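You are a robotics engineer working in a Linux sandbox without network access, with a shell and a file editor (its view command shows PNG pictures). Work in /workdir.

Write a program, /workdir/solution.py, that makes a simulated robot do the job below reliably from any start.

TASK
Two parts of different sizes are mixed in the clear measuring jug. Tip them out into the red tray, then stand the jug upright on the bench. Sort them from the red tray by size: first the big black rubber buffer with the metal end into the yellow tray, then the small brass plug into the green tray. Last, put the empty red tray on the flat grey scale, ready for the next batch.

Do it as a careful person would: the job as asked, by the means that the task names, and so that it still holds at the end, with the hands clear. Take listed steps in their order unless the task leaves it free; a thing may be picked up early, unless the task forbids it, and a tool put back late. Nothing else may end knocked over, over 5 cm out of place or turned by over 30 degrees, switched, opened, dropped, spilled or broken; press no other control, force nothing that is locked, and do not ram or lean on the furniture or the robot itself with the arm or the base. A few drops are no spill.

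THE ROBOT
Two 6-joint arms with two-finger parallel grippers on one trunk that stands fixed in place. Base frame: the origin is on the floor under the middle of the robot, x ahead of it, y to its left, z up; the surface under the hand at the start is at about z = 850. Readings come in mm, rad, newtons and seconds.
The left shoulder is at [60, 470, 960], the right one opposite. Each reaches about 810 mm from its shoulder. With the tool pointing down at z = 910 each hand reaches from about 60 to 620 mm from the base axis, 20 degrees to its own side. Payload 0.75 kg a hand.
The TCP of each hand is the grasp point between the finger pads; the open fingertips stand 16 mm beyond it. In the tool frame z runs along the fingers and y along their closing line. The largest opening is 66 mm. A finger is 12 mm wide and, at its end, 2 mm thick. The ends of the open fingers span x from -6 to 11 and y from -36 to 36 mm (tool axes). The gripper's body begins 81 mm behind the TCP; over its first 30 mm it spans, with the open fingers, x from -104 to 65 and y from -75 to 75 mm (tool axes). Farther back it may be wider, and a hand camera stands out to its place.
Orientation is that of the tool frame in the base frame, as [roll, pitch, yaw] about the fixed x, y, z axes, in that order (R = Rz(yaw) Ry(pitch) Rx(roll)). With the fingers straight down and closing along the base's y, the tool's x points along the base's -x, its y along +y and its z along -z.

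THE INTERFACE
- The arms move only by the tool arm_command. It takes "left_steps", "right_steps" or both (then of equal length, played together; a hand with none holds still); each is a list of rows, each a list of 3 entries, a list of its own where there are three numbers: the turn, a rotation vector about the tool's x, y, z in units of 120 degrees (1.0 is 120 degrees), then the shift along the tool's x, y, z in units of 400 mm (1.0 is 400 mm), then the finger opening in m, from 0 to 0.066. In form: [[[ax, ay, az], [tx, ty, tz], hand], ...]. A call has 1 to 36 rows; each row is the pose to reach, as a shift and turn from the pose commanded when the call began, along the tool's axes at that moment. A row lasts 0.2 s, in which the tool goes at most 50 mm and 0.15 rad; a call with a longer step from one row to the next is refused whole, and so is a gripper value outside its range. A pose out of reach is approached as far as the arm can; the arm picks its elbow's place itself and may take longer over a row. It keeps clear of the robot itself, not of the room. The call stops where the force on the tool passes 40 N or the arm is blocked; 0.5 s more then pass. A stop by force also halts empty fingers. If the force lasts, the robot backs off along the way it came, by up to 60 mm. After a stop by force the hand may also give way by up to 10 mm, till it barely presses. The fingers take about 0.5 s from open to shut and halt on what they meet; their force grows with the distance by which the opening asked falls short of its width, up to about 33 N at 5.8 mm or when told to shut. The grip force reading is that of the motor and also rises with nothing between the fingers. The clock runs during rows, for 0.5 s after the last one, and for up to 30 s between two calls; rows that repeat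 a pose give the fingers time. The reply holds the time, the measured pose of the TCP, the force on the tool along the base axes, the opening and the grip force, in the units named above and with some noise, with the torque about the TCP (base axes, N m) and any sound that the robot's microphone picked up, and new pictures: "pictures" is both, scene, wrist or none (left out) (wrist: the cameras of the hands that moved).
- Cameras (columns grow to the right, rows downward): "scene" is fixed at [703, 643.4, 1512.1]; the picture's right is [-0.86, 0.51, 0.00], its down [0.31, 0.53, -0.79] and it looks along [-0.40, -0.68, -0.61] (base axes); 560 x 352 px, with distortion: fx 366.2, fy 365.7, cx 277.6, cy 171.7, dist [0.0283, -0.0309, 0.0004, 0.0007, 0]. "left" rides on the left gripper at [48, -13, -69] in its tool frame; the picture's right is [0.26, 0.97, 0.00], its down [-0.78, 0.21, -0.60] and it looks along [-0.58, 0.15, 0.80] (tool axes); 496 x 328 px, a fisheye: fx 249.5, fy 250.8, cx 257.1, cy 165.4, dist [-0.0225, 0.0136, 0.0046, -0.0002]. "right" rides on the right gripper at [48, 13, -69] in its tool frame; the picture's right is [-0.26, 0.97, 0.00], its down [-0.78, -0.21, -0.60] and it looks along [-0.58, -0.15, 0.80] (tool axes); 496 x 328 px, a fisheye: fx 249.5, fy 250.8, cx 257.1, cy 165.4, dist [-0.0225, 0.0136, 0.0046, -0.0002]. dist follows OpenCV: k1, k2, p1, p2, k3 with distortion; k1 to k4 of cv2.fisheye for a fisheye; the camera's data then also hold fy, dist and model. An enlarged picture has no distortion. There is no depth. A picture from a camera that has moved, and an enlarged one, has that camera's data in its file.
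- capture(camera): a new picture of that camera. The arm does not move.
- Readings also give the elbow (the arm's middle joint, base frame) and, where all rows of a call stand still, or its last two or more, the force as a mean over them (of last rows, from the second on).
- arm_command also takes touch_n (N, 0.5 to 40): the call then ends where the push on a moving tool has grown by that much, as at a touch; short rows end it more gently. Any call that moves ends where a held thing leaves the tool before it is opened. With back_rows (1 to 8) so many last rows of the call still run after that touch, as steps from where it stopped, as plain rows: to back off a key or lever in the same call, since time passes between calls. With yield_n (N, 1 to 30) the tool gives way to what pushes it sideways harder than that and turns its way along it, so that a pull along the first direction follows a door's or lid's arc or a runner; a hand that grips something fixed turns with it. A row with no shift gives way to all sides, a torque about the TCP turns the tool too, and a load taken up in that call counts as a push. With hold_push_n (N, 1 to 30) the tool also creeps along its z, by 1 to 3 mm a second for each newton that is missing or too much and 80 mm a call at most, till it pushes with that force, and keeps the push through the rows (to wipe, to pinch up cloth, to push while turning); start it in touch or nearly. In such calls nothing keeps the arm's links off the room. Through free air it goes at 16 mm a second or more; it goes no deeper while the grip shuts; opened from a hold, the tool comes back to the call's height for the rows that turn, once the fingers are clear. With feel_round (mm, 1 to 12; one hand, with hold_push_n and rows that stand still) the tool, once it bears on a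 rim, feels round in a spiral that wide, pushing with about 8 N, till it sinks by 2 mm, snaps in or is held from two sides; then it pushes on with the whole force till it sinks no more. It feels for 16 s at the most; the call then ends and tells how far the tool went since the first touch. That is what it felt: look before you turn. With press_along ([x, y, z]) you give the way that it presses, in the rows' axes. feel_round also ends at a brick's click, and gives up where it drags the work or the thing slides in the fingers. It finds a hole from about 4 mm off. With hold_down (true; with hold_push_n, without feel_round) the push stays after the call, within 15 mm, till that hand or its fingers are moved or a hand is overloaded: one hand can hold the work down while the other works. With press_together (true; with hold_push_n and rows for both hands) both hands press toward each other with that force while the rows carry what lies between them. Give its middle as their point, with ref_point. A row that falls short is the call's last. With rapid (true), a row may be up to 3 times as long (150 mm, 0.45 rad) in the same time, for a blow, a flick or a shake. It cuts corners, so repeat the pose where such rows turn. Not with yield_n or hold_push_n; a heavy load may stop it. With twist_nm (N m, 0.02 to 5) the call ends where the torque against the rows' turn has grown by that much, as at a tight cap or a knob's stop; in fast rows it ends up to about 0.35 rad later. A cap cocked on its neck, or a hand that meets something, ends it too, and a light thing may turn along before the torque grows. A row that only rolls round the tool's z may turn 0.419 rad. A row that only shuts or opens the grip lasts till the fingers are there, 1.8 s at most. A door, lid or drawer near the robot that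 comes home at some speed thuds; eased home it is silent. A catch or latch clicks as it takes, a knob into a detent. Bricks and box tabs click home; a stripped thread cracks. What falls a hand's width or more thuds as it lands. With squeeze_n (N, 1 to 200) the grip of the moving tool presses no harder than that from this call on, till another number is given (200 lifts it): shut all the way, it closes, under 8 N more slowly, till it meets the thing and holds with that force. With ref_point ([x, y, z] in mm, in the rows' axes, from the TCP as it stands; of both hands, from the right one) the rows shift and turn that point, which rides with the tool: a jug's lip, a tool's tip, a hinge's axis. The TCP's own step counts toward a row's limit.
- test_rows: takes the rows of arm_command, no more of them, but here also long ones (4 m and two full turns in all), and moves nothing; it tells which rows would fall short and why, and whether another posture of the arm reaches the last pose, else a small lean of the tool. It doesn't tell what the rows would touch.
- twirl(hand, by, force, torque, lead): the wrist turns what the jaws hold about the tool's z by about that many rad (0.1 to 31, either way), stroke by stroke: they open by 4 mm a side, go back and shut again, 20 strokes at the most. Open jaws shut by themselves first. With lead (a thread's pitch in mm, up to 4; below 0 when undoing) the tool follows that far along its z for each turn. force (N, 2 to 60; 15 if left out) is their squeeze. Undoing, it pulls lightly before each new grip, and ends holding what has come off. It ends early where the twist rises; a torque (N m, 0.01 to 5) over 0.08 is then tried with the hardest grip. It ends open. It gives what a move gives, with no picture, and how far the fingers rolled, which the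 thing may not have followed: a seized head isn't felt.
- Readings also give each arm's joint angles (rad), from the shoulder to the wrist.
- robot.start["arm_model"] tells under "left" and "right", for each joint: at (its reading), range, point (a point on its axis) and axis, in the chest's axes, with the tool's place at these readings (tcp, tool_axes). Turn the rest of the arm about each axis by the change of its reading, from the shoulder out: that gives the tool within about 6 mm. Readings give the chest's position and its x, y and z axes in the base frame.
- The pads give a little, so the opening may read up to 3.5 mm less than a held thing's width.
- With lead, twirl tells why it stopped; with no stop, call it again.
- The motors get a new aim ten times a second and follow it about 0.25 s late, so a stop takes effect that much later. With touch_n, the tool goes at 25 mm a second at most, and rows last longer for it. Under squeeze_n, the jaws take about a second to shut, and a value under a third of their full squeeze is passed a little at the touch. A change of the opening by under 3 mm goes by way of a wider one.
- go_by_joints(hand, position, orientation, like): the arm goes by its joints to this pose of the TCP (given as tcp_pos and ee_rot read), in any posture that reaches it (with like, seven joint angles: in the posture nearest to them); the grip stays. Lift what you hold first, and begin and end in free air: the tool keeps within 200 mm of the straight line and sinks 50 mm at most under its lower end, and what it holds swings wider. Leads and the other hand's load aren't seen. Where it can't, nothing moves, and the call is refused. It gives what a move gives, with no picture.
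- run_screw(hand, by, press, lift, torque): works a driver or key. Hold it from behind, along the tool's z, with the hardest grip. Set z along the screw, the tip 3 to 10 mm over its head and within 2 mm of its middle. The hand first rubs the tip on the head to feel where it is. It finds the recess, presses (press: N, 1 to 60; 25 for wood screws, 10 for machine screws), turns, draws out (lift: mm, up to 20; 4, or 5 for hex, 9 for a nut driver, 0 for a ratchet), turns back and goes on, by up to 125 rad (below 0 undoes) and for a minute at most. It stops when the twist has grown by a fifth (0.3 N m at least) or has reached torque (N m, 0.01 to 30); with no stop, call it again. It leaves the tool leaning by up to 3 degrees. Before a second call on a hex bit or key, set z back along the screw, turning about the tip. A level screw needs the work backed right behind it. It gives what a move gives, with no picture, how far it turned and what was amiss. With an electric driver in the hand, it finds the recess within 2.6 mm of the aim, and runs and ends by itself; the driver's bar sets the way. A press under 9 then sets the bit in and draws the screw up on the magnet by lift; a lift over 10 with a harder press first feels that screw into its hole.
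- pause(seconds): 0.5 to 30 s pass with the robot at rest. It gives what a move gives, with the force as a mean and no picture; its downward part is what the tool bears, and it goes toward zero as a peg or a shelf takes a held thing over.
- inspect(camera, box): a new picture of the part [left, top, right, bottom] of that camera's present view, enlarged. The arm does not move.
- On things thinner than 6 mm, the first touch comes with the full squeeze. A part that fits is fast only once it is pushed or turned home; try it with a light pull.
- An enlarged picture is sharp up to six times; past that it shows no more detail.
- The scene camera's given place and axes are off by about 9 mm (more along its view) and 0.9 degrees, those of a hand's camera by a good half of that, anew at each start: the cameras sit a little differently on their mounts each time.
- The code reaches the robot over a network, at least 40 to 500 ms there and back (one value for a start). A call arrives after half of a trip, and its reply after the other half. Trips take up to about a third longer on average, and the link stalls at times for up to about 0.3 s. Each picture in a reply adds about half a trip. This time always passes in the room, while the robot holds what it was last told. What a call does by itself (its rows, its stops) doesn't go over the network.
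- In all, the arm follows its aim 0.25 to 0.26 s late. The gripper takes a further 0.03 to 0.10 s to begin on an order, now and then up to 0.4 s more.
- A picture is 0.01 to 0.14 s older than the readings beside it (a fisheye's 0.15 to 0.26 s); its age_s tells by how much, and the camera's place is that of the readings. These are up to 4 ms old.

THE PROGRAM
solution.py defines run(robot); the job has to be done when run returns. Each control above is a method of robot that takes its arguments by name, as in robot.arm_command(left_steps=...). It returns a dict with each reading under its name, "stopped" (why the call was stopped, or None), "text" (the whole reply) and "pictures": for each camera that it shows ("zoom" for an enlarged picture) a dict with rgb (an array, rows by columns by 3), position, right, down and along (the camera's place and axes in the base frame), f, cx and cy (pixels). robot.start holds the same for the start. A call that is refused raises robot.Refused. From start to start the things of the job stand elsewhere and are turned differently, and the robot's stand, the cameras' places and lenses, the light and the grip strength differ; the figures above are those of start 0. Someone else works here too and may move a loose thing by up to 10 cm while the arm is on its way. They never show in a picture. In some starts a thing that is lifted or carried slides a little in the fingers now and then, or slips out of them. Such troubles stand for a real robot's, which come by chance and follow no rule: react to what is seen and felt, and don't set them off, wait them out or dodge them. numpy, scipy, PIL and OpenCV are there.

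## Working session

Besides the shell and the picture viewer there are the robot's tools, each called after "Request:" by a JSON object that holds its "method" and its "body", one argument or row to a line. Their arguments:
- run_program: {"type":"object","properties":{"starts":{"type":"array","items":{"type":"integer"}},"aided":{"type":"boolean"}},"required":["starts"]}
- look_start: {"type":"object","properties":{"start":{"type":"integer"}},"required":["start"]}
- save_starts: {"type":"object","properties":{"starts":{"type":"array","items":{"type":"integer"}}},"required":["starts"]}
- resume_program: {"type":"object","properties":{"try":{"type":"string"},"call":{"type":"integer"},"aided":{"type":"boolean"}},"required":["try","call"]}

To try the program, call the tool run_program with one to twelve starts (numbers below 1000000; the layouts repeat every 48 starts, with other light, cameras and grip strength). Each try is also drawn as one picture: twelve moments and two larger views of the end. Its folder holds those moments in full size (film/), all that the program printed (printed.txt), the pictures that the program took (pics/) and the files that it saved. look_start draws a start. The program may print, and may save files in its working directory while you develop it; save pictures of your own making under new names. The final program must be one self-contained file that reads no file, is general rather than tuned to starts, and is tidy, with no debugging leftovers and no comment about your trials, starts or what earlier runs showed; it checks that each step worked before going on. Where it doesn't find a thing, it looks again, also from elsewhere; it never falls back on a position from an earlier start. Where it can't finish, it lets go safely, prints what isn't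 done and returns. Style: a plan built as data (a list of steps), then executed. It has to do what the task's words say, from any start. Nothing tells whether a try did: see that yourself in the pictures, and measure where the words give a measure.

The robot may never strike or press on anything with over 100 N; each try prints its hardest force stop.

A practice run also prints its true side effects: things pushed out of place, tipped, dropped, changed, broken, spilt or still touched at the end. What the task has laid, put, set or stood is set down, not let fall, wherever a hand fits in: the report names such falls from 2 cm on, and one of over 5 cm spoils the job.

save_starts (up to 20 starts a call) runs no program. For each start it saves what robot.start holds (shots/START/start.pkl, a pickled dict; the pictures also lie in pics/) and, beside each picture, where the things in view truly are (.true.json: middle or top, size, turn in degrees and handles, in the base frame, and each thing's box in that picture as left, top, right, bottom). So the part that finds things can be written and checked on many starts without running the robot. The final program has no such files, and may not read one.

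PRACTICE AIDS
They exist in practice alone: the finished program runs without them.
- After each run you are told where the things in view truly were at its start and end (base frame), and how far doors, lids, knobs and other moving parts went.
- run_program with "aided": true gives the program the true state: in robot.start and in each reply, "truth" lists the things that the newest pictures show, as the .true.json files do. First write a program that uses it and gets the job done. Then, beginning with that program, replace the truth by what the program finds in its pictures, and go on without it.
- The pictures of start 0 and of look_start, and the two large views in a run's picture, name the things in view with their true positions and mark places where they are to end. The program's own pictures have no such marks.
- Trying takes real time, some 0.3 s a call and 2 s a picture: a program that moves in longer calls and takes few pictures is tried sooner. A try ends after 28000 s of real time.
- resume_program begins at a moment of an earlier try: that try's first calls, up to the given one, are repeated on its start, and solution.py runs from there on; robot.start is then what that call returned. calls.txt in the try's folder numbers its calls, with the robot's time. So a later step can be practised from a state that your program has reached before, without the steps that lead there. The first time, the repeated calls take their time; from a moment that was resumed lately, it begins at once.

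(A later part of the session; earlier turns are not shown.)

Request:
{"method": "run_program", "body": {
  "starts": [3001,3005,3009,3013,3017,3021,3025,3029,3033,3037]
}}

```text
start 3001: the program ran to its end; ended at 382 s after 144 calls; force stops 0; side effects: none; picture: runs/023_start3001/film.png
truly, at the start (base frame, mm): measuring jug middle [366.0, 285.0, 922.0], turned -90.0 degrees; parts tray middle [296.0, 44.0, 867.0], turned 167.0 degrees; packing top top [600.0, 145.0, 850.0], turned -90.0 degrees; rubber buffer middle [366.0, 280.0, 879.0], turned -90.0 degrees; parts tray middle [546.0, 241.0, 867.0], turned -162.0 degrees; brass plug middle [366.0, 320.0, 869.0], turned -90.0 degrees; parts tray middle [604.0, 21.0, 867.0], turned 95.0 degrees; flat scale pan top [424.0, -150.0, 868.0], turned -90.0 degrees; flat scale tare button middle [320.0, -205.0, 869.0], slid to -0.0 (shut 0.0, open 2.0); flat scale middle [406.0, -150.0, 859.0], turned -90.0 degrees; microfibre cloth middle [516.0, 544.0, 862.0]; sponge middle [336.0, 650.0, 866.0]; spray bottle middle [510.0, 680.0, 985.0], turned -70.0 degrees
truly, at the end (base frame, mm): measuring jug middle [380.0, 437.0, 922.0], turned -90.0 degrees; parts tray middle [425.0, -149.0, 885.0], turned 90.0 degrees; packing top top [600.0, 145.0, 850.0], turned -90.0 degrees; rubber buffer middle [551.0, 236.0, 879.0], turned -39.0 degrees; parts tray middle [544.0, 241.0, 867.0], turned -162.0 degrees; brass plug middle [584.0, 10.0, 867.0], turned 170.0 degrees; parts tray middle [604.0, 21.0, 867.0], turned 95.0 degrees; flat scale pan top [424.0, -150.0, 868.0], turned -90.0 degrees; emergency stop button middle [490.0, -425.0, 920.0], slid to 0.0 (shut 0.0, open 8.0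); reset button middle [490.0, -493.0, 901.0], slid to -0.0 (shut 0.0, open 4.0); stop button middle [490.0, -561.0, 901.0], slid to -0.0 (shut 0.0, open 4.0); sponge middle [336.0, 650.0, 866.0]; start button middle [490.0, -629.0, 901.0], slid to -0.0 (shut 0.0, open 4.0); roller direction switch middle [560.0, -493.0, 907.0], turned to 90.0 degrees (shut 0.0, open 90.0); main switch middle [560.0, -425.0, 908.0], turned to 90.0 degrees (shut 0.0, open 90.0); mode switch middle [560.0, -561.0, 907.0], turned to 0.0 degrees (shut 0.0, open 90.0)
truly, parts that move: flat scale tare button slides from 0 (shut) to 2 (open) mm: -0 at the start, -0 to -0 on the way, -0 at the end; emergency stop button slides from 0 (shut) to 8 (open) mm: 0 at the start, 0 to 0 on the way, 0 at the end; reset button slides from 0 (shut) to 4 (open) mm: -0 at the start, -0 to -0 on the way, -0 at the end; stop button slides from 0 (shut) to 4 (open) mm: -0 at the start, -0 to -0 on the way, -0 at the end; start button slides from 0 (shut) to 4 (open) mm: -0 at the start, -0 to -0 on the way, -0 at the end; roller direction switch turns from 0 (shut) to 90 (open) degrees: 90 at the start, 90 to 90 on the way, 90 at the end; mode switch turns from 0 (shut) to 90 (open) degrees: 0 at the start, 0 to 0 on the way, 0 at the end; speed dial turns from 0 (shut) to 90 (open) degrees: 45 at the start, 45 to 45 on the way, 45 at the end
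Done.

start 3005: the program ran to its end; ended at 346 s after 141 calls; force stops 0; side effects: none; picture: runs/023_start3005/film.png
truly, at the start (base frame, mm): measuring jug middle [254.0, 235.0, 922.0], turned -90.0 degrees; parts tray middle [304.0, 3.0, 867.0], turned 98.0 degrees; packing top top [600.0, 95.0, 850.0], turned -90.0 degrees; rubber buffer middle [254.0, 230.0, 879.0], turned -90.0 degrees; parts tray middle [451.0, 188.0, 867.0], turned -166.0 degrees; brass plug middle [254.0, 270.0, 869.0], turned -90.0 degrees; parts tray middle [510.0, -20.0, 867.0], turned 88.0 degrees; flat scale pan top [312.0, -200.0, 868.0], turned -90.0 degrees; flat scale middle [294.0, -200.0, 859.0], turned -90.0 degrees; flat scale tare button middle [208.0, -255.0, 869.0], slid to -0.0 (shut 0.0, open 2.0); microfibre cloth middle [516.0, 494.0, 862.0]
truly, at the end (base frame, mm): measuring jug middle [275.0, 297.0, 922.0], turned -89.0 degrees; parts tray middle [312.0, -200.0, 885.0], turned 89.0 degrees; packing top top [600.0, 95.0, 850.0], turned -90.0 degrees; rubber buffer middle [453.0, 190.0, 874.0], turned -95.0 degrees; parts tray middle [451.0, 188.0, 867.0], turned -166.0 degrees; brass plug middle [480.0, -24.0, 867.0], turned 66.0 degrees; parts tray middle [510.0, -20.0, 867.0], turned 88.0 degrees; flat scale pan top [312.0, -200.0, 868.0], turned -90.0 degrees; emergency stop button middle [490.0, -475.0, 920.0], slid to 0.0 (shut 0.0, open 8.0); sponge middle [224.0, 600.0, 866.0]; reset button middle [490.0, -543.0, 901.0], slid to -0.0 (shut 0.0, open 4.0); stop button middle [490.0, -611.0, 901.0], slid to -0.0 (shut 0.0, open 4.0); flat scale tare button middle [208.0, -255.0, 869.0], slid to -0.0 (shut 0.0, open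 2.0); main switch middle [560.0, -475.0, 908.0], turned to 90.0 degrees (shut 0.0, open 90.0); roller direction switch middle [560.0, -543.0, 907.0], turned to 90.0 degrees (shut 0.0, open 90.0); microfibre cloth middle [516.0, 494.0, 862.0]
truly, parts that move: flat scale tare button slides from 0 (shut) to 2 (open) mm: -0 at the start, -0 to -0 on the way, -0 at the end; emergency stop button slides from 0 (shut) to 8 (open) mm: 0 at the start, 0 to 0 on the way, 0 at the end; reset button slides from 0 (shut) to 4 (open) mm: -0 at the start, -0 to -0 on the way, -0 at the end; stop button slides from 0 (shut) to 4 (open) mm: -0 at the start, -0 to -0 on the way, -0 at the end; main switch turns from 0 (shut) to 90 (open) degrees: 90 at the start, 90 to 90 on the way, 90 at the end; start button slides from 0 (shut) to 4 (open) mm: -0 at the start, -0 to -0 on the way, -0 at the end; speed dial turns from 0 (shut) to 90 (open) degrees: 45 at the start, 45 to 45 on the way, 45 at the end; roller direction switch turns from 0 (shut) to 90 (open) degrees: 90 at the start, 90 to 90 on the way, 90 at the end
Done.

start 3009: the program ran to its end; ended at 344 s after 140 calls; force stops 0; side effects: none; picture: runs/023_start3009/film.png
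truly, at the start (base frame, mm): measuring jug middle [355.0, 235.0, 922.0], turned -90.0 degrees; parts tray middle [301.0, 3.0, 867.0], turned 51.0 degrees; packing top top [600.0, 95.0, 850.0], turned -90.0 degrees; rubber buffer middle [355.0, 230.0, 879.0], turned -90.0 degrees; parts tray middle [564.0, 203.0, 867.0], turned 27.0 degrees; brass plug middle [355.0, 270.0, 869.0], turned -90.0 degrees; parts tray middle [514.0, -16.0, 867.0], turned 91.0 degrees; flat scale pan top [413.0, -200.0, 868.0], turned -90.0 degrees; flat scale tare button middle [309.0, -255.0, 869.0], slid to -0.0 (shut 0.0, open 2.0); flat scale middle [395.0, -200.0, 859.0], turned -90.0 degrees
truly, at the end (base frame, mm): measuring jug middle [373.0, 385.0, 922.0], turned -93.0 degrees; parts tray middle [412.0, -200.0, 885.0], turned -91.0 degrees; packing top top [600.0, 95.0, 850.0], turned -90.0 degrees; rubber buffer middle [570.0, 201.0, 873.0], turned 125.0 degrees; parts tray middle [564.0, 203.0, 867.0], turned 28.0 degrees; brass plug middle [519.0, -14.0, 867.0], turned 2.0 degrees; parts tray middle [514.0, -16.0, 867.0], turned 91.0 degrees; flat scale pan top [413.0, -200.0, 868.0], turned -90.0 degrees; emergency stop button middle [490.0, -475.0, 920.0], slid to 0.0 (shut 0.0, open 8.0); sponge middle [325.0, 600.0, 866.0]; reset button middle [490.0, -543.0, 901.0], slid to -0.0 (shut 0.0, open 4.0); spray bottle middle [510.0, 630.0, 985.0], turned -70.0 degrees; stop button middle [490.0, -611.0, 901.0], slid to -0.0 (shut 0.0, open 4.0); flat scale tare button middle [309.0, -255.0, 869.0], slid to -0.0 (shut 0.0, open 2.0); main switch middle [560.0, -475.0, 908.0], turned to 90.0 degrees (shut 0.0, open 90.0); microfibre cloth middle [515.0, 494.0, 862.0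]
truly, parts that move: flat scale tare button slides from 0 (shut) to 2 (open) mm: -0 at the start, -0 to -0 on the way, -0 at the end; emergency stop button slides from 0 (shut) to 8 (open) mm: 0 at the start, 0 to 0 on the way, 0 at the end; stop button slides from 0 (shut) to 4 (open) mm: -0 at the start, -0 to -0 on the way, -0 at the end; main switch turns from 0 (shut) to 90 (open) degrees: 90 at the start, 90 to 90 on the way, 90 at the end; roller direction switch turns from 0 (shut) to 90 (open) degrees: 90 at the start, 90 to 90 on the way, 90 at the end; start button slides from 0 (shut) to 4 (open) mm: -0 at the start, -0 to -0 on the way, -0 at the end; mode switch turns from 0 (shut) to 90 (open) degrees: 0 at the start, 0 to 0 on the way, 0 at the end; reset button slides from 0 (shut) to 4 (open) mm: -0 at the start, -0 to -0 on the way, -0 at the end
Done.

start 3013: the program ran to its end; ended at 387 s after 137 calls; force stops 0; side effects: none; picture: runs/023_start3013/film.png
truly, at the start (base frame, mm): measuring jug middle [320.0, 142.0, 922.0], turned -90.0 degrees; parts tray middle [354.0, -93.0, 867.0], turned -136.0 degrees; packing top top [600.0, 45.0, 850.0], turned -90.0 degrees; rubber buffer middle [320.0, 137.0, 879.0], turned -90.0 degrees; parts tray middle [508.0, 112.0, 867.0], turned 6.0 degrees; brass plug middle [320.0, 177.0, 869.0], turned -90.0 degrees; parts tray middle [609.0, -82.0, 867.0], turned 103.0 degrees; flat scale pan top [378.0, -293.0, 868.0], turned -90.0 degrees; flat scale middle [360.0, -293.0, 859.0], turned -90.0 degrees; flat scale tare button middle [274.0, -348.0, 869.0], slid to -0.0 (shut 0.0, open 2.0)
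truly, at the end (base frame, mm): measuring jug middle [337.0, 290.0, 922.0], turned -93.0 degrees; parts tray middle [380.0, -294.0, 885.0], turned -91.0 degrees; packing top top [600.0, 45.0, 850.0], turned -90.0 degrees; rubber buffer middle [471.0, 92.0, 879.0], turned 6.0 degrees; parts tray middle [508.0, 112.0, 867.0], turned 6.0 degrees; brass plug middle [610.0, -81.0, 867.0], turned -147.0 degrees; parts tray middle [609.0, -82.0, 867.0], turned 103.0 degrees; flat scale pan top [378.0, -293.0, 868.0], turned -90.0 degrees; sponge middle [290.0, 507.0, 866.0]; flat scale tare button middle [274.0, -348.0, 869.0], slid to -0.0 (shut 0.0, open 2.0); emergency stop button middle [490.0, -525.0, 920.0], slid to 0.0 (shut 0.0, open 8.0); flat scale middle [360.0, -293.0, 859.0], turned -90.0 degrees; reset button middle [490.0, -593.0, 901.0], slid to -0.0 (shut 0.0, open 4.0); main switch middle [560.0, -525.0, 908.0], turned to 90.0 degrees (shut 0.0, open 90.0); stop button middle [490.0, -661.0, 901.0], slid to -0.0 (shut 0.0, open 4.0); roller direction switch middle [560.0, -593.0, 907.0], turned to 90.0 degrees (shut 0.0, open 90.0)
truly, parts that move: flat scale tare button slides from 0 (shut) to 2 (open) mm: -0 at the start, -0 to -0 on the way, -0 at the end; emergency stop button slides from 0 (shut) to 8 (open) mm: 0 at the start, 0 to 0 on the way, 0 at the end; reset button slides from 0 (shut) to 4 (open) mm: -0 at the start, -0 to -0 on the way, -0 at the end; main switch turns from 0 (shut) to 90 (open) degrees: 90 at the start, 90 to 90 on the way, 90 at the end; stop button slides from 0 (shut) to 4 (open) mm: -0 at the start, -0 to -0 on the way, -0 at the end; roller direction switch turns from 0 (shut) to 90 (open) degrees: 90 at the start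, 90 to 90 on the way, 90 at the end; start button slides from 0 (shut) to 4 (open) mm: -0 at the start, -0 to -0 on the way, -0 at the end; print button slides from 0 (shut) to 4 (open) mm: -0 at the start, -0 to -0 on the way, -0 at the end
Done.

start 3017: the program ran to its end; ended at 379 s after 142 calls; force stops 0; side effects: none; picture: runs/023_start3017/film.png
truly, at the start (base frame, mm): measuring jug middle [363.0, 235.0, 922.0], turned -90.0 degrees; parts tray middle [355.0, -3.0, 867.0], turned -34.0 degrees; packing top top [600.0, 95.0, 850.0], turned -90.0 degrees; rubber buffer middle [363.0, 230.0, 879.0], turned -90.0 degrees; parts tray middle [565.0, 202.0, 867.0], turned 118.0 degrees; brass plug middle [363.0, 270.0, 869.0], turned -90.0 degrees; parts tray middle [581.0, -16.0, 867.0], turned 180.0 degrees; flat scale pan top [421.0, -200.0, 868.0], turned -90.0 degrees; flat scale middle [403.0, -200.0, 859.0], turned -90.0 degrees; flat scale tare button middle [317.0, -255.0, 869.0], slid to -0.0 (shut 0.0, open 2.0)
truly, at the end (base frame, mm): measuring jug middle [382.0, 386.0, 922.0], turned -92.0 degrees; parts tray middle [421.0, -203.0, 885.0], turned -91.0 degrees; packing top top [600.0, 95.0, 850.0], turned -90.0 degrees; rubber buffer middle [565.0, 195.0, 879.0], turned 47.0 degrees; parts tray middle [564.0, 204.0, 867.0], turned 118.0 degrees; brass plug middle [547.0, -20.0, 867.0], turned 28.0 degrees; parts tray middle [581.0, -16.0, 867.0], turned 180.0 degrees; flat scale pan top [421.0, -200.0, 868.0], turned -90.0 degrees; emergency stop button middle [490.0, -475.0, 920.0], slid to 0.0 (shut 0.0, open 8.0); reset button middle [490.0, -543.0, 901.0], slid to -0.0 (shut 0.0, open 4.0);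 spray bottle middle [510.0, 630.0, 985.0], turned -70.0 degrees; stop button middle [490.0, -611.0, 901.0], slid to -0.0 (shut 0.0, open 4.0); flat scale tare button middle [317.0, -255.0, 869.0], slid to -0.0 (shut 0.0, open 2.0); main switch middle [560.0, -475.0, 908.0], turned to 90.0 degrees (shut 0.0, open 90.0); roller direction switch middle [560.0, -543.0, 907.0], turned to 90.0 degrees (shut 0.0, open 90.0); microfibre cloth middle [515.0, 494.0, 862.0]
truly, parts that move: flat scale tare button slides from 0 (shut) to 2 (open) mm: -0 at the start, -0 to -0 on the way, -0 at the end; emergency stop button slides from 0 (shut) to 8 (open) mm: 0 at the start, 0 to 0 on the way, 0 at the end; reset button slides from 0 (shut) to 4 (open) mm: -0 at the start, -0 to -0 on the way, -0 at the end; stop button slides from 0 (shut) to 4 (open) mm: -0 at the start, -0 to -0 on the way, -0 at the end; roller direction switch turns from 0 (shut) to 90 (open) degrees: 90 at the start, 90 to 90 on the way, 90 at the end; start button slides from 0 (shut) to 4 (open) mm: -0 at the start, -0 to -0 on the way, -0 at the end; mode switch turns from 0 (shut) to 90 (open) degrees: 0 at the start, 0 to 0 on the way, 0 at the end; main switch turns from 0 (shut) to 90 (open) degrees: 90 at the start, 90 to 90 on the way, 90 at the end
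Done.

start 3021: the program ran to its end; ended at 374 s after 139 calls; force stops 0; side effects: none; picture: runs/023_start3021/film.png
truly, at the start (base frame, mm): measuring jug middle [401.0, 285.0, 922.0], turned -90.0 degrees; parts tray middle [378.0, 38.0, 867.0], turned -15.0 degrees; packing top top [650.0, 145.0, 850.0], turned -90.0 degrees; rubber buffer middle [401.0, 280.0, 879.0], turned -90.0 degrees; parts tray middle [603.0, 207.0, 867.0], turned -7.0 degrees; brass plug middle [401.0, 320.0, 869.0], turned -90.0 degrees; parts tray middle [591.0, 27.0, 867.0], turned 169.0 degrees; flat scale pan top [459.0, -150.0, 868.0], turned -90.0 degrees; emergency stop button middle [540.0, -425.0, 920.0], slid to 0.0 (shut 0.0, open 8.0); reset button middle [540.0, -493.0, 901.0], slid to -0.0 (shut 0.0, open 4.0); stop button middle [540.0, -561.0, 901.0], slid to -0.0 (shut 0.0, open 4.0); start button middle [540.0, -629.0, 901.0], slid to -0.0 (shut 0.0, open 4.0); flat scale tare button middle [355.0, -205.0, 869.0], slid to -0.0 (shut 0.0, open 2.0); roller direction switch middle [610.0, -493.0, 907.0], turned to 90.0 degrees (shut 0.0, open 90.0); main switch middle [610.0, -425.0, 908.0], turned to 90.0 degrees (shut 0.0, open 90.0); mode switch middle [610.0, -561.0, 907.0], turned to 0.0 degrees (shut 0.0, open 90.0)
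truly, at the end (base frame, mm): measuring jug middle [427.0, 441.0, 922.0], turned -80.0 degrees; parts tray middle [461.0, -152.0, 885.0], turned -90.0 degrees; packing top top [650.0, 145.0, 850.0], turned -90.0 degrees; rubber buffer middle [607.0, 203.0, 874.0], turned 127.0 degrees; parts tray middle [600.0, 207.0, 867.0], turned -7.0 degrees; brass plug middle [583.0, 18.0, 867.0], turned 38.0 degrees; parts tray middle [591.0, 27.0, 867.0], turned 169.0 degrees; flat scale pan top [459.0, -150.0, 868.0], turned -90.0 degrees; sponge middle [371.0, 650.0, 866.0]; emergency stop button middle [540.0, -425.0, 920.0], slid to 0.0 (shut 0.0, open 8.0); reset button middle [540.0, -493.0, 901.0], slid to -0.0 (shut 0.0, open 4.0); stop button middle [540.0, -561.0, 901.0], slid to -0.0 (shut 0.0, open 4.0); flat scale tare button middle [355.0, -205.0, 869.0], slid to -0.0 (shut 0.0, open 2.0); start button middle [540.0, -629.0, 901.0], slid to -0.0 (shut 0.0, open 4.0); microfibre cloth middle [565.0, 544.0, 862.0]; roller direction switch middle [610.0, -493.0, 907.0], turned to 90.0 degrees (shut 0.0, open 90.0)
truly, parts that move: emergency stop button slides from 0 (shut) to 8 (open) mm: 0 at the start, 0 to 0 on the way, 0 at the end; reset button slides from 0 (shut) to 4 (open) mm: -0 at the start, -0 to -0 on the way, -0 at the end; stop button slides from 0 (shut) to 4 (open) mm: -0 at the start, -0 to -0 on the way, -0 at the end; start button slides from 0 (shut) to 4 (open) mm: -0 at the start, -0 to -0 on the way, -0 at the end; flat scale tare button slides from 0 (shut) to 2 (open) mm: -0 at the start, -0 to -0 on the way, -0 at the end; roller direction switch turns from 0 (shut) to 90 (open) degrees: 90 at the start, 90 to 90 on the way, 90 at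 the end; main switch turns from 0 (shut) to 90 (open) degrees: 90 at the start, 90 to 90 on the way, 90 at the end; mode switch turns from 0 (shut) to 90 (open) degrees: 0 at the start, 0 to 0 on the way, 0 at the end
Done.

start 3025: the program ran to its end; ended at 397 s after 161 calls; force stops 0; side effects: none; picture: runs/023_start3025/film.png
truly, at the start (base frame, mm): measuring jug middle [310.0, 285.0, 922.0], turned -90.0 degrees; parts tray middle [316.0, 26.0, 867.0], turned 170.0 degrees; packing top top [650.0, 145.0, 850.0], turned -90.0 degrees; rubber buffer middle [310.0, 280.0, 879.0], turned -90.0 degrees; parts tray middle [527.0, 261.0, 867.0], turned 99.0 degrees; brass plug middle [310.0, 320.0, 869.0], turned -90.0 degrees; parts tray middle [561.0, 22.0, 867.0], turned 101.0 degrees; flat scale pan top [368.0, -150.0, 868.0], turned -90.0 degrees; emergency stop button middle [540.0, -425.0, 920.0], slid to 0.0 (shut 0.0, open 8.0); reset button middle [540.0, -493.0, 901.0], slid to -0.0 (shut 0.0, open 4.0); stop button middle [540.0, -561.0, 901.0], slid to -0.0 (shut 0.0, open 4.0); start button middle [540.0, -629.0, 901.0], slid to -0.0 (shut 0.0, open 4.0); flat scale tare button middle [264.0, -205.0, 869.0], slid to -0.0 (shut 0.0, open 2.0); roller direction switch middle [610.0, -493.0, 907.0], turned to 90.0 degrees (shut 0.0, open 90.0); main switch middle [610.0, -425.0, 908.0], turned to 90.0 degrees (shut 0.0, open 90.0); mode switch middle [610.0, -561.0, 907.0], turned to 0.0 degrees (shut 0.0, open 90.0)
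truly, at the end (base frame, mm): measuring jug middle [325.0, 436.0, 922.0], turned -91.0 degrees; parts tray middle [367.0, -151.0, 885.0], turned 90.0 degrees; packing top top [650.0, 145.0, 850.0], turned -90.0 degrees; rubber buffer middle [548.0, 253.0, 874.0], turned -76.0 degrees; parts tray middle [527.0, 261.0, 867.0], turned 99.0 degrees; brass plug middle [563.0, 56.0, 869.0], turned 126.0 degrees; parts tray middle [561.0, 22.0, 867.0], turned 101.0 degrees; flat scale pan top [368.0, -152.0, 868.0], turned -90.0 degrees; emergency stop button middle [540.0, -425.0, 920.0], slid to 0.0 (shut 0.0, open 8.0); reset button middle [540.0, -493.0, 901.0], slid to -0.0 (shut 0.0, open 4.0); flat scale tare button middle [265.0, -207.0, 869.0], slid to -0.0 (shut 0.0, open 2.0); stop button middle [540.0, -561.0, 901.0], slid to -0.0 (shut 0.0, open 4.0); start button middle [540.0, -629.0, 901.0], slid to -0.0 (shut 0.0, open 4.0); spray bottle middle [560.0, 680.0, 985.0], turned -70.0 degrees; roller direction switch middle [610.0, -493.0, 907.0], turned to 90.0 degrees (shut 0.0, open 90.0); main switch middle [610.0, -425.0, 908.0], turned to 90.0 degrees (shut 0.0, open 90.0)
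truly, parts that move: emergency stop button slides from 0 (shut) to 8 (open) mm: 0 at the start, 0 to 0 on the way, 0 at the end; reset button slides from 0 (shut) to 4 (open) mm: -0 at the start, -0 to -0 on the way, -0 at the end; stop button slides from 0 (shut) to 4 (open) mm: -0 at the start, -0 to -0 on the way, -0 at the end; start button slides from 0 (shut) to 4 (open) mm: -0 at the start, -0 to -0 on the way, -0 at the end; flat scale tare button slides from 0 (shut) to 2 (open) mm: -0 at the start, -0 to -0 on the way, -0 at the end; roller direction switch turns from 0 (shut) to 90 (open) degrees: 90 at the start, 90 to 90 on the way, 90 at the end; main switch turns from 0 (shut) to 90 (open) degrees: 90 at the start, 90 to 90 on the way, 90 at the end; mode switch turns from 0 (shut) to 90 (open) degrees: 0 at the start, 0 to 0 on the way, 0 at the end
Could not put the plug into the green tray: it slipped from the left hand.
Done.

start 3029: the program ran to its end; ended at 332 s after 137 calls; force stops 0; side effects: none; picture: runs/023_start3029/film.png
truly, at the start (base frame, mm): measuring jug middle [394.0, 185.0, 922.0], turned -90.0 degrees; parts tray middle [299.0, -30.0, 867.0], turned 152.0 degrees; packing top top [600.0, 45.0, 850.0], turned -90.0 degrees; rubber buffer middle [394.0, 180.0, 879.0], turned -90.0 degrees; parts tray middle [573.0, 145.0, 867.0], turned 149.0 degrees; brass plug middle [394.0, 220.0, 869.0], turned -90.0 degrees; parts tray middle [588.0, -46.0, 867.0], turned 168.0 degrees; flat scale pan top [452.0, -250.0, 869.0], turned -90.0 degrees; flat scale middle [434.0, -250.0, 860.0], turned -90.0 degrees; flat scale tare button middle [348.0, -305.0, 869.0], slid to -0.0 (shut 0.0, open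 2.0); microfibre cloth middle [515.0, 444.0, 862.0]
truly, at the end (base frame, mm): measuring jug middle [408.0, 339.0, 922.0], turned -92.0 degrees; parts tray middle [453.0, -249.0, 887.0], turned 90.0 degrees; packing top top [600.0, 45.0, 850.0], turned -90.0 degrees; rubber buffer middle [584.0, 147.0, 873.0], turned 55.0 degrees; parts tray middle [572.0, 146.0, 867.0], turned 149.0 degrees; brass plug middle [593.0, -44.0, 867.0], turned 149.0 degrees; parts tray middle [588.0, -46.0, 867.0], turned 168.0 degrees; flat scale pan top [452.0, -250.0, 869.0], turned -90.0 degrees; sponge middle [364.0, 550.0, 866.0]; emergency stop button middle [490.0, -525.0, 920.0], slid to 0.0 (shut 0.0, open 8.0); flat scale tare button middle [348.0, -305.0, 869.0], slid to -0.0 (shut 0.0, open 2.0); spray bottle middle [510.0, 580.0, 985.0], turned -70.0 degrees; reset button middle [490.0, -593.0, 901.0], slid to -0.0 (shut 0.0, open 4.0); stop button middle [490.0, -661.0, 901.0], slid to -0.0 (shut 0.0, open 4.0); main switch middle [560.0, -525.0, 908.0], turned to 90.0 degrees (shut 0.0, open 90.0); microfibre cloth middle [515.0, 444.0, 862.0]
truly, parts that move: flat scale tare button slides from 0 (shut) to 2 (open) mm: -0 at the start, -0 to -0 on the way, -0 at the end; main switch turns from 0 (shut) to 90 (open) degrees: 90 at the start, 90 to 90 on the way, 90 at the end; stop button slides from 0 (shut) to 4 (open) mm: -0 at the start, -0 to -0 on the way, -0 at the end; roller direction switch turns from 0 (shut) to 90 (open) degrees: 90 at the start, 90 to 90 on the way, 90 at the end; start button slides from 0 (shut) to 4 (open) mm: -0 at the start, -0 to -0 on the way, -0 at the end; mode switch turns from 0 (shut) to 90 (open) degrees: 0 at the start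, 0 to 0 on the way, 0 at the end; emergency stop button slides from 0 (shut) to 8 (open) mm: 0 at the start, 0 to 0 on the way, 0 at the end; print button slides from 0 (shut) to 4 (open) mm: -0 at the start, -0 to -0 on the way, -0 at the end
Done.

start 3033: the program ran to its end; ended at 353 s after 139 calls; force stops 0; side effects: none; picture: runs/023_start3033/film.png
truly, at the start (base frame, mm): measuring jug middle [320.0, 172.0, 922.0], turned -90.0 degrees; parts tray middle [361.0, -69.0, 867.0], turned 176.0 degrees; packing top top [600.0, 95.0, 850.0], turned -90.0 degrees; rubber buffer middle [320.0, 167.0, 879.0], turned -90.0 degrees; parts tray middle [485.0, 112.0, 867.0], turned -175.0 degrees; brass plug middle [320.0, 207.0, 869.0], turned -90.0 degrees; parts tray middle [554.0, -35.0, 867.0], turned -177.0 degrees; flat scale pan top [378.0, -263.0, 868.0], turned -90.0 degrees; flat scale middle [360.0, -263.0, 859.0], turned -90.0 degrees; flat scale tare button middle [274.0, -318.0, 869.0], slid to -0.0 (shut 0.0, open 2.0); sponge middle [290.0, 537.0, 866.0]
truly, at the end (base frame, mm): measuring jug middle [333.0, 323.0, 922.0], turned -90.0 degrees; parts tray middle [380.0, -263.0, 885.0], turned 90.0 degrees; packing top top [600.0, 95.0, 850.0], turned -90.0 degrees; rubber buffer middle [488.0, 117.0, 873.0], turned -123.0 degrees; parts tray middle [486.0, 111.0, 867.0], turned -175.0 degrees; brass plug middle [547.0, -31.0, 867.0], turned -64.0 degrees; parts tray middle [554.0, -35.0, 867.0], turned -177.0 degrees; flat scale pan top [378.0, -263.0, 868.0], turned -90.0 degrees; sponge middle [290.0, 537.0, 866.0]; emergency stop button middle [490.0, -475.0, 920.0], slid to 0.0 (shut 0.0, open 8.0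); flat scale tare button middle [274.0, -318.0, 869.0], slid to -0.0 (shut 0.0, open 2.0); reset button middle [490.0, -543.0, 901.0], slid to -0.0 (shut 0.0, open 4.0); spray bottle middle [510.0, 630.0, 985.0], turned -70.0 degrees; stop button middle [490.0, -611.0, 901.0], slid to -0.0 (shut 0.0, open 4.0); flat scale middle [360.0, -263.0, 859.0], turned -90.0 degrees; main switch middle [560.0, -475.0, 908.0], turned to 90.0 degrees (shut 0.0, open 90.0)
truly, parts that move: flat scale tare button slides from 0 (shut) to 2 (open) mm: -0 at the start, -0 to -0 on the way, -0 at the end; emergency stop button slides from 0 (shut) to 8 (open) mm: 0 at the start, 0 to 0 on the way, 0 at the end; reset button slides from 0 (shut) to 4 (open) mm: -0 at the start, -0 to -0 on the way, -0 at the end; stop button slides from 0 (shut) to 4 (open) mm: -0 at the start, -0 to -0 on the way, -0 at the end; main switch turns from 0 (shut) to 90 (open) degrees: 90 at the start, 90 to 90 on the way, 90 at the end; roller direction switch turns from 0 (shut) to 90 (open) degrees: 90 at the start, 90 to 90 on the way, 90 at the end; start button slides from 0 (shut) to 4 (open) mm: -0 at the start, -0 to -0 on the way, -0 at the end; read button slides from 0 (shut) to 4 (open) mm: -0 at the start, -0 to -0 on the way, -0 at the end
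Done.

start 3037: the program ran to its end; ended at 474 s after 190 calls; force stops 0; side effects: none; picture: runs/023_start3037/film.png
truly, at the start (base frame, mm): measuring jug middle [320.0, 282.0, 922.0], turned -90.0 degrees; parts tray middle [327.0, 31.0, 867.0], turned -169.0 degrees; packing top top [600.0, 95.0, 850.0], turned -90.0 degrees; rubber buffer middle [320.0, 277.0, 879.0], turned -90.0 degrees; parts tray middle [523.0, 185.0, 867.0], turned 91.0 degrees; brass plug middle [320.0, 317.0, 869.0], turned -90.0 degrees; parts tray middle [581.0, -43.0, 867.0], turned 9.0 degrees; flat scale pan top [378.0, -153.0, 868.0], turned -90.0 degrees; flat scale middle [360.0, -153.0, 859.0], turned -90.0 degrees; flat scale tare button middle [274.0, -208.0, 869.0], slid to -0.0 (shut 0.0, open 2.0); microfibre cloth middle [516.0, 494.0, 862.0]; spray bottle trigger middle [498.0, 664.0, 1075.0], turned to -0.0 degrees (shut 0.0, open 20.0); spray bottle middle [510.0, 630.0, 985.0], turned -70.0 degrees
truly, at the end (base frame, mm): measuring jug middle [356.0, 436.0, 922.0], turned -84.0 degrees; parts tray middle [379.0, -154.0, 885.0], turned 89.0 degrees; packing top top [600.0, 95.0, 850.0], turned -90.0 degrees; rubber buffer middle [523.0, 184.0, 873.0], turned 178.0 degrees; parts tray middle [524.0, 188.0, 867.0], turned 91.0 degrees; brass plug middle [551.0, -62.0, 867.0], turned -136.0 degrees; parts tray middle [581.0, -43.0, 867.0], turned 9.0 degrees; flat scale pan top [378.0, -153.0, 868.0], turned -90.0 degrees; emergency stop button middle [490.0, -475.0, 920.0], slid to 0.0 (shut 0.0, open 8.0); reset button middle [490.0, -543.0, 901.0], slid to -0.0 (shut 0.0, open 4.0); sponge middle [290.0, 647.0, 866.0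]; stop button middle [490.0, -611.0, 901.0], slid to -0.0 (shut 0.0, open 4.0); main switch middle [560.0, -475.0, 908.0], turned to 90.0 degrees (shut 0.0, open 90.0); microfibre cloth middle [516.0, 494.0, 862.0]; roller direction switch middle [560.0, -543.0, 907.0], turned to 90.0 degrees (shut 0.0, open 90.0); start button middle [490.0, -679.0, 901.0], slid to -0.0 (shut 0.0, open 4.0)
truly, parts that move: flat scale tare button slides from 0 (shut) to 2 (open) mm: -0 at the start, -0 to -0 on the way, -0 at the end; spray bottle trigger turns from 0 (shut) to 20 (open) degrees: -0 at the start, -0 to -0 on the way, -0 at the end; emergency stop button slides from 0 (shut) to 8 (open) mm: 0 at the start, 0 to 0 on the way, 0 at the end; reset button slides from 0 (shut) to 4 (open) mm: -0 at the start, -0 to -0 on the way, -0 at the end; stop button slides from 0 (shut) to 4 (open) mm: -0 at the start, -0 to -0 on the way, -0 at the end; start button slides from 0 (shut) to 4 (open) mm: -0 at the start, -0 to -0 on the way, -0 at the end; mode switch turns from 0 (shut) to 90 (open) degrees: 0 at the start, 0 to 0 on the way, 0 at the end; speed dial turns from 0 (shut) to 90 (open) degrees: 45 at the start, 45 to 45 on the way, 45 at the end
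Could not put the buffer into the yellow tray: it slipped from the left hand.
Could not put the red tray on the scale: it slipped from the right hand.
Done.
```

```bash
cd /workdir && cat src/[a-y]_*.py | diff - solution.py && echo same && wc solution.py && ls runs | tail -15 && ls runs/023_start3037
```

```text
same
 1908 12038 96402 solution.py
021_start2392
022_start2408
022_start2414
022_start2425
022_start2426
023_start3001
023_start3005
023_start3009
023_start3013
023_start3017
023_start3021
023_start3025
023_start3029
023_start3033
023_start3037
calls.txt
film
film.png
pics
printed.txt
solution.py
```

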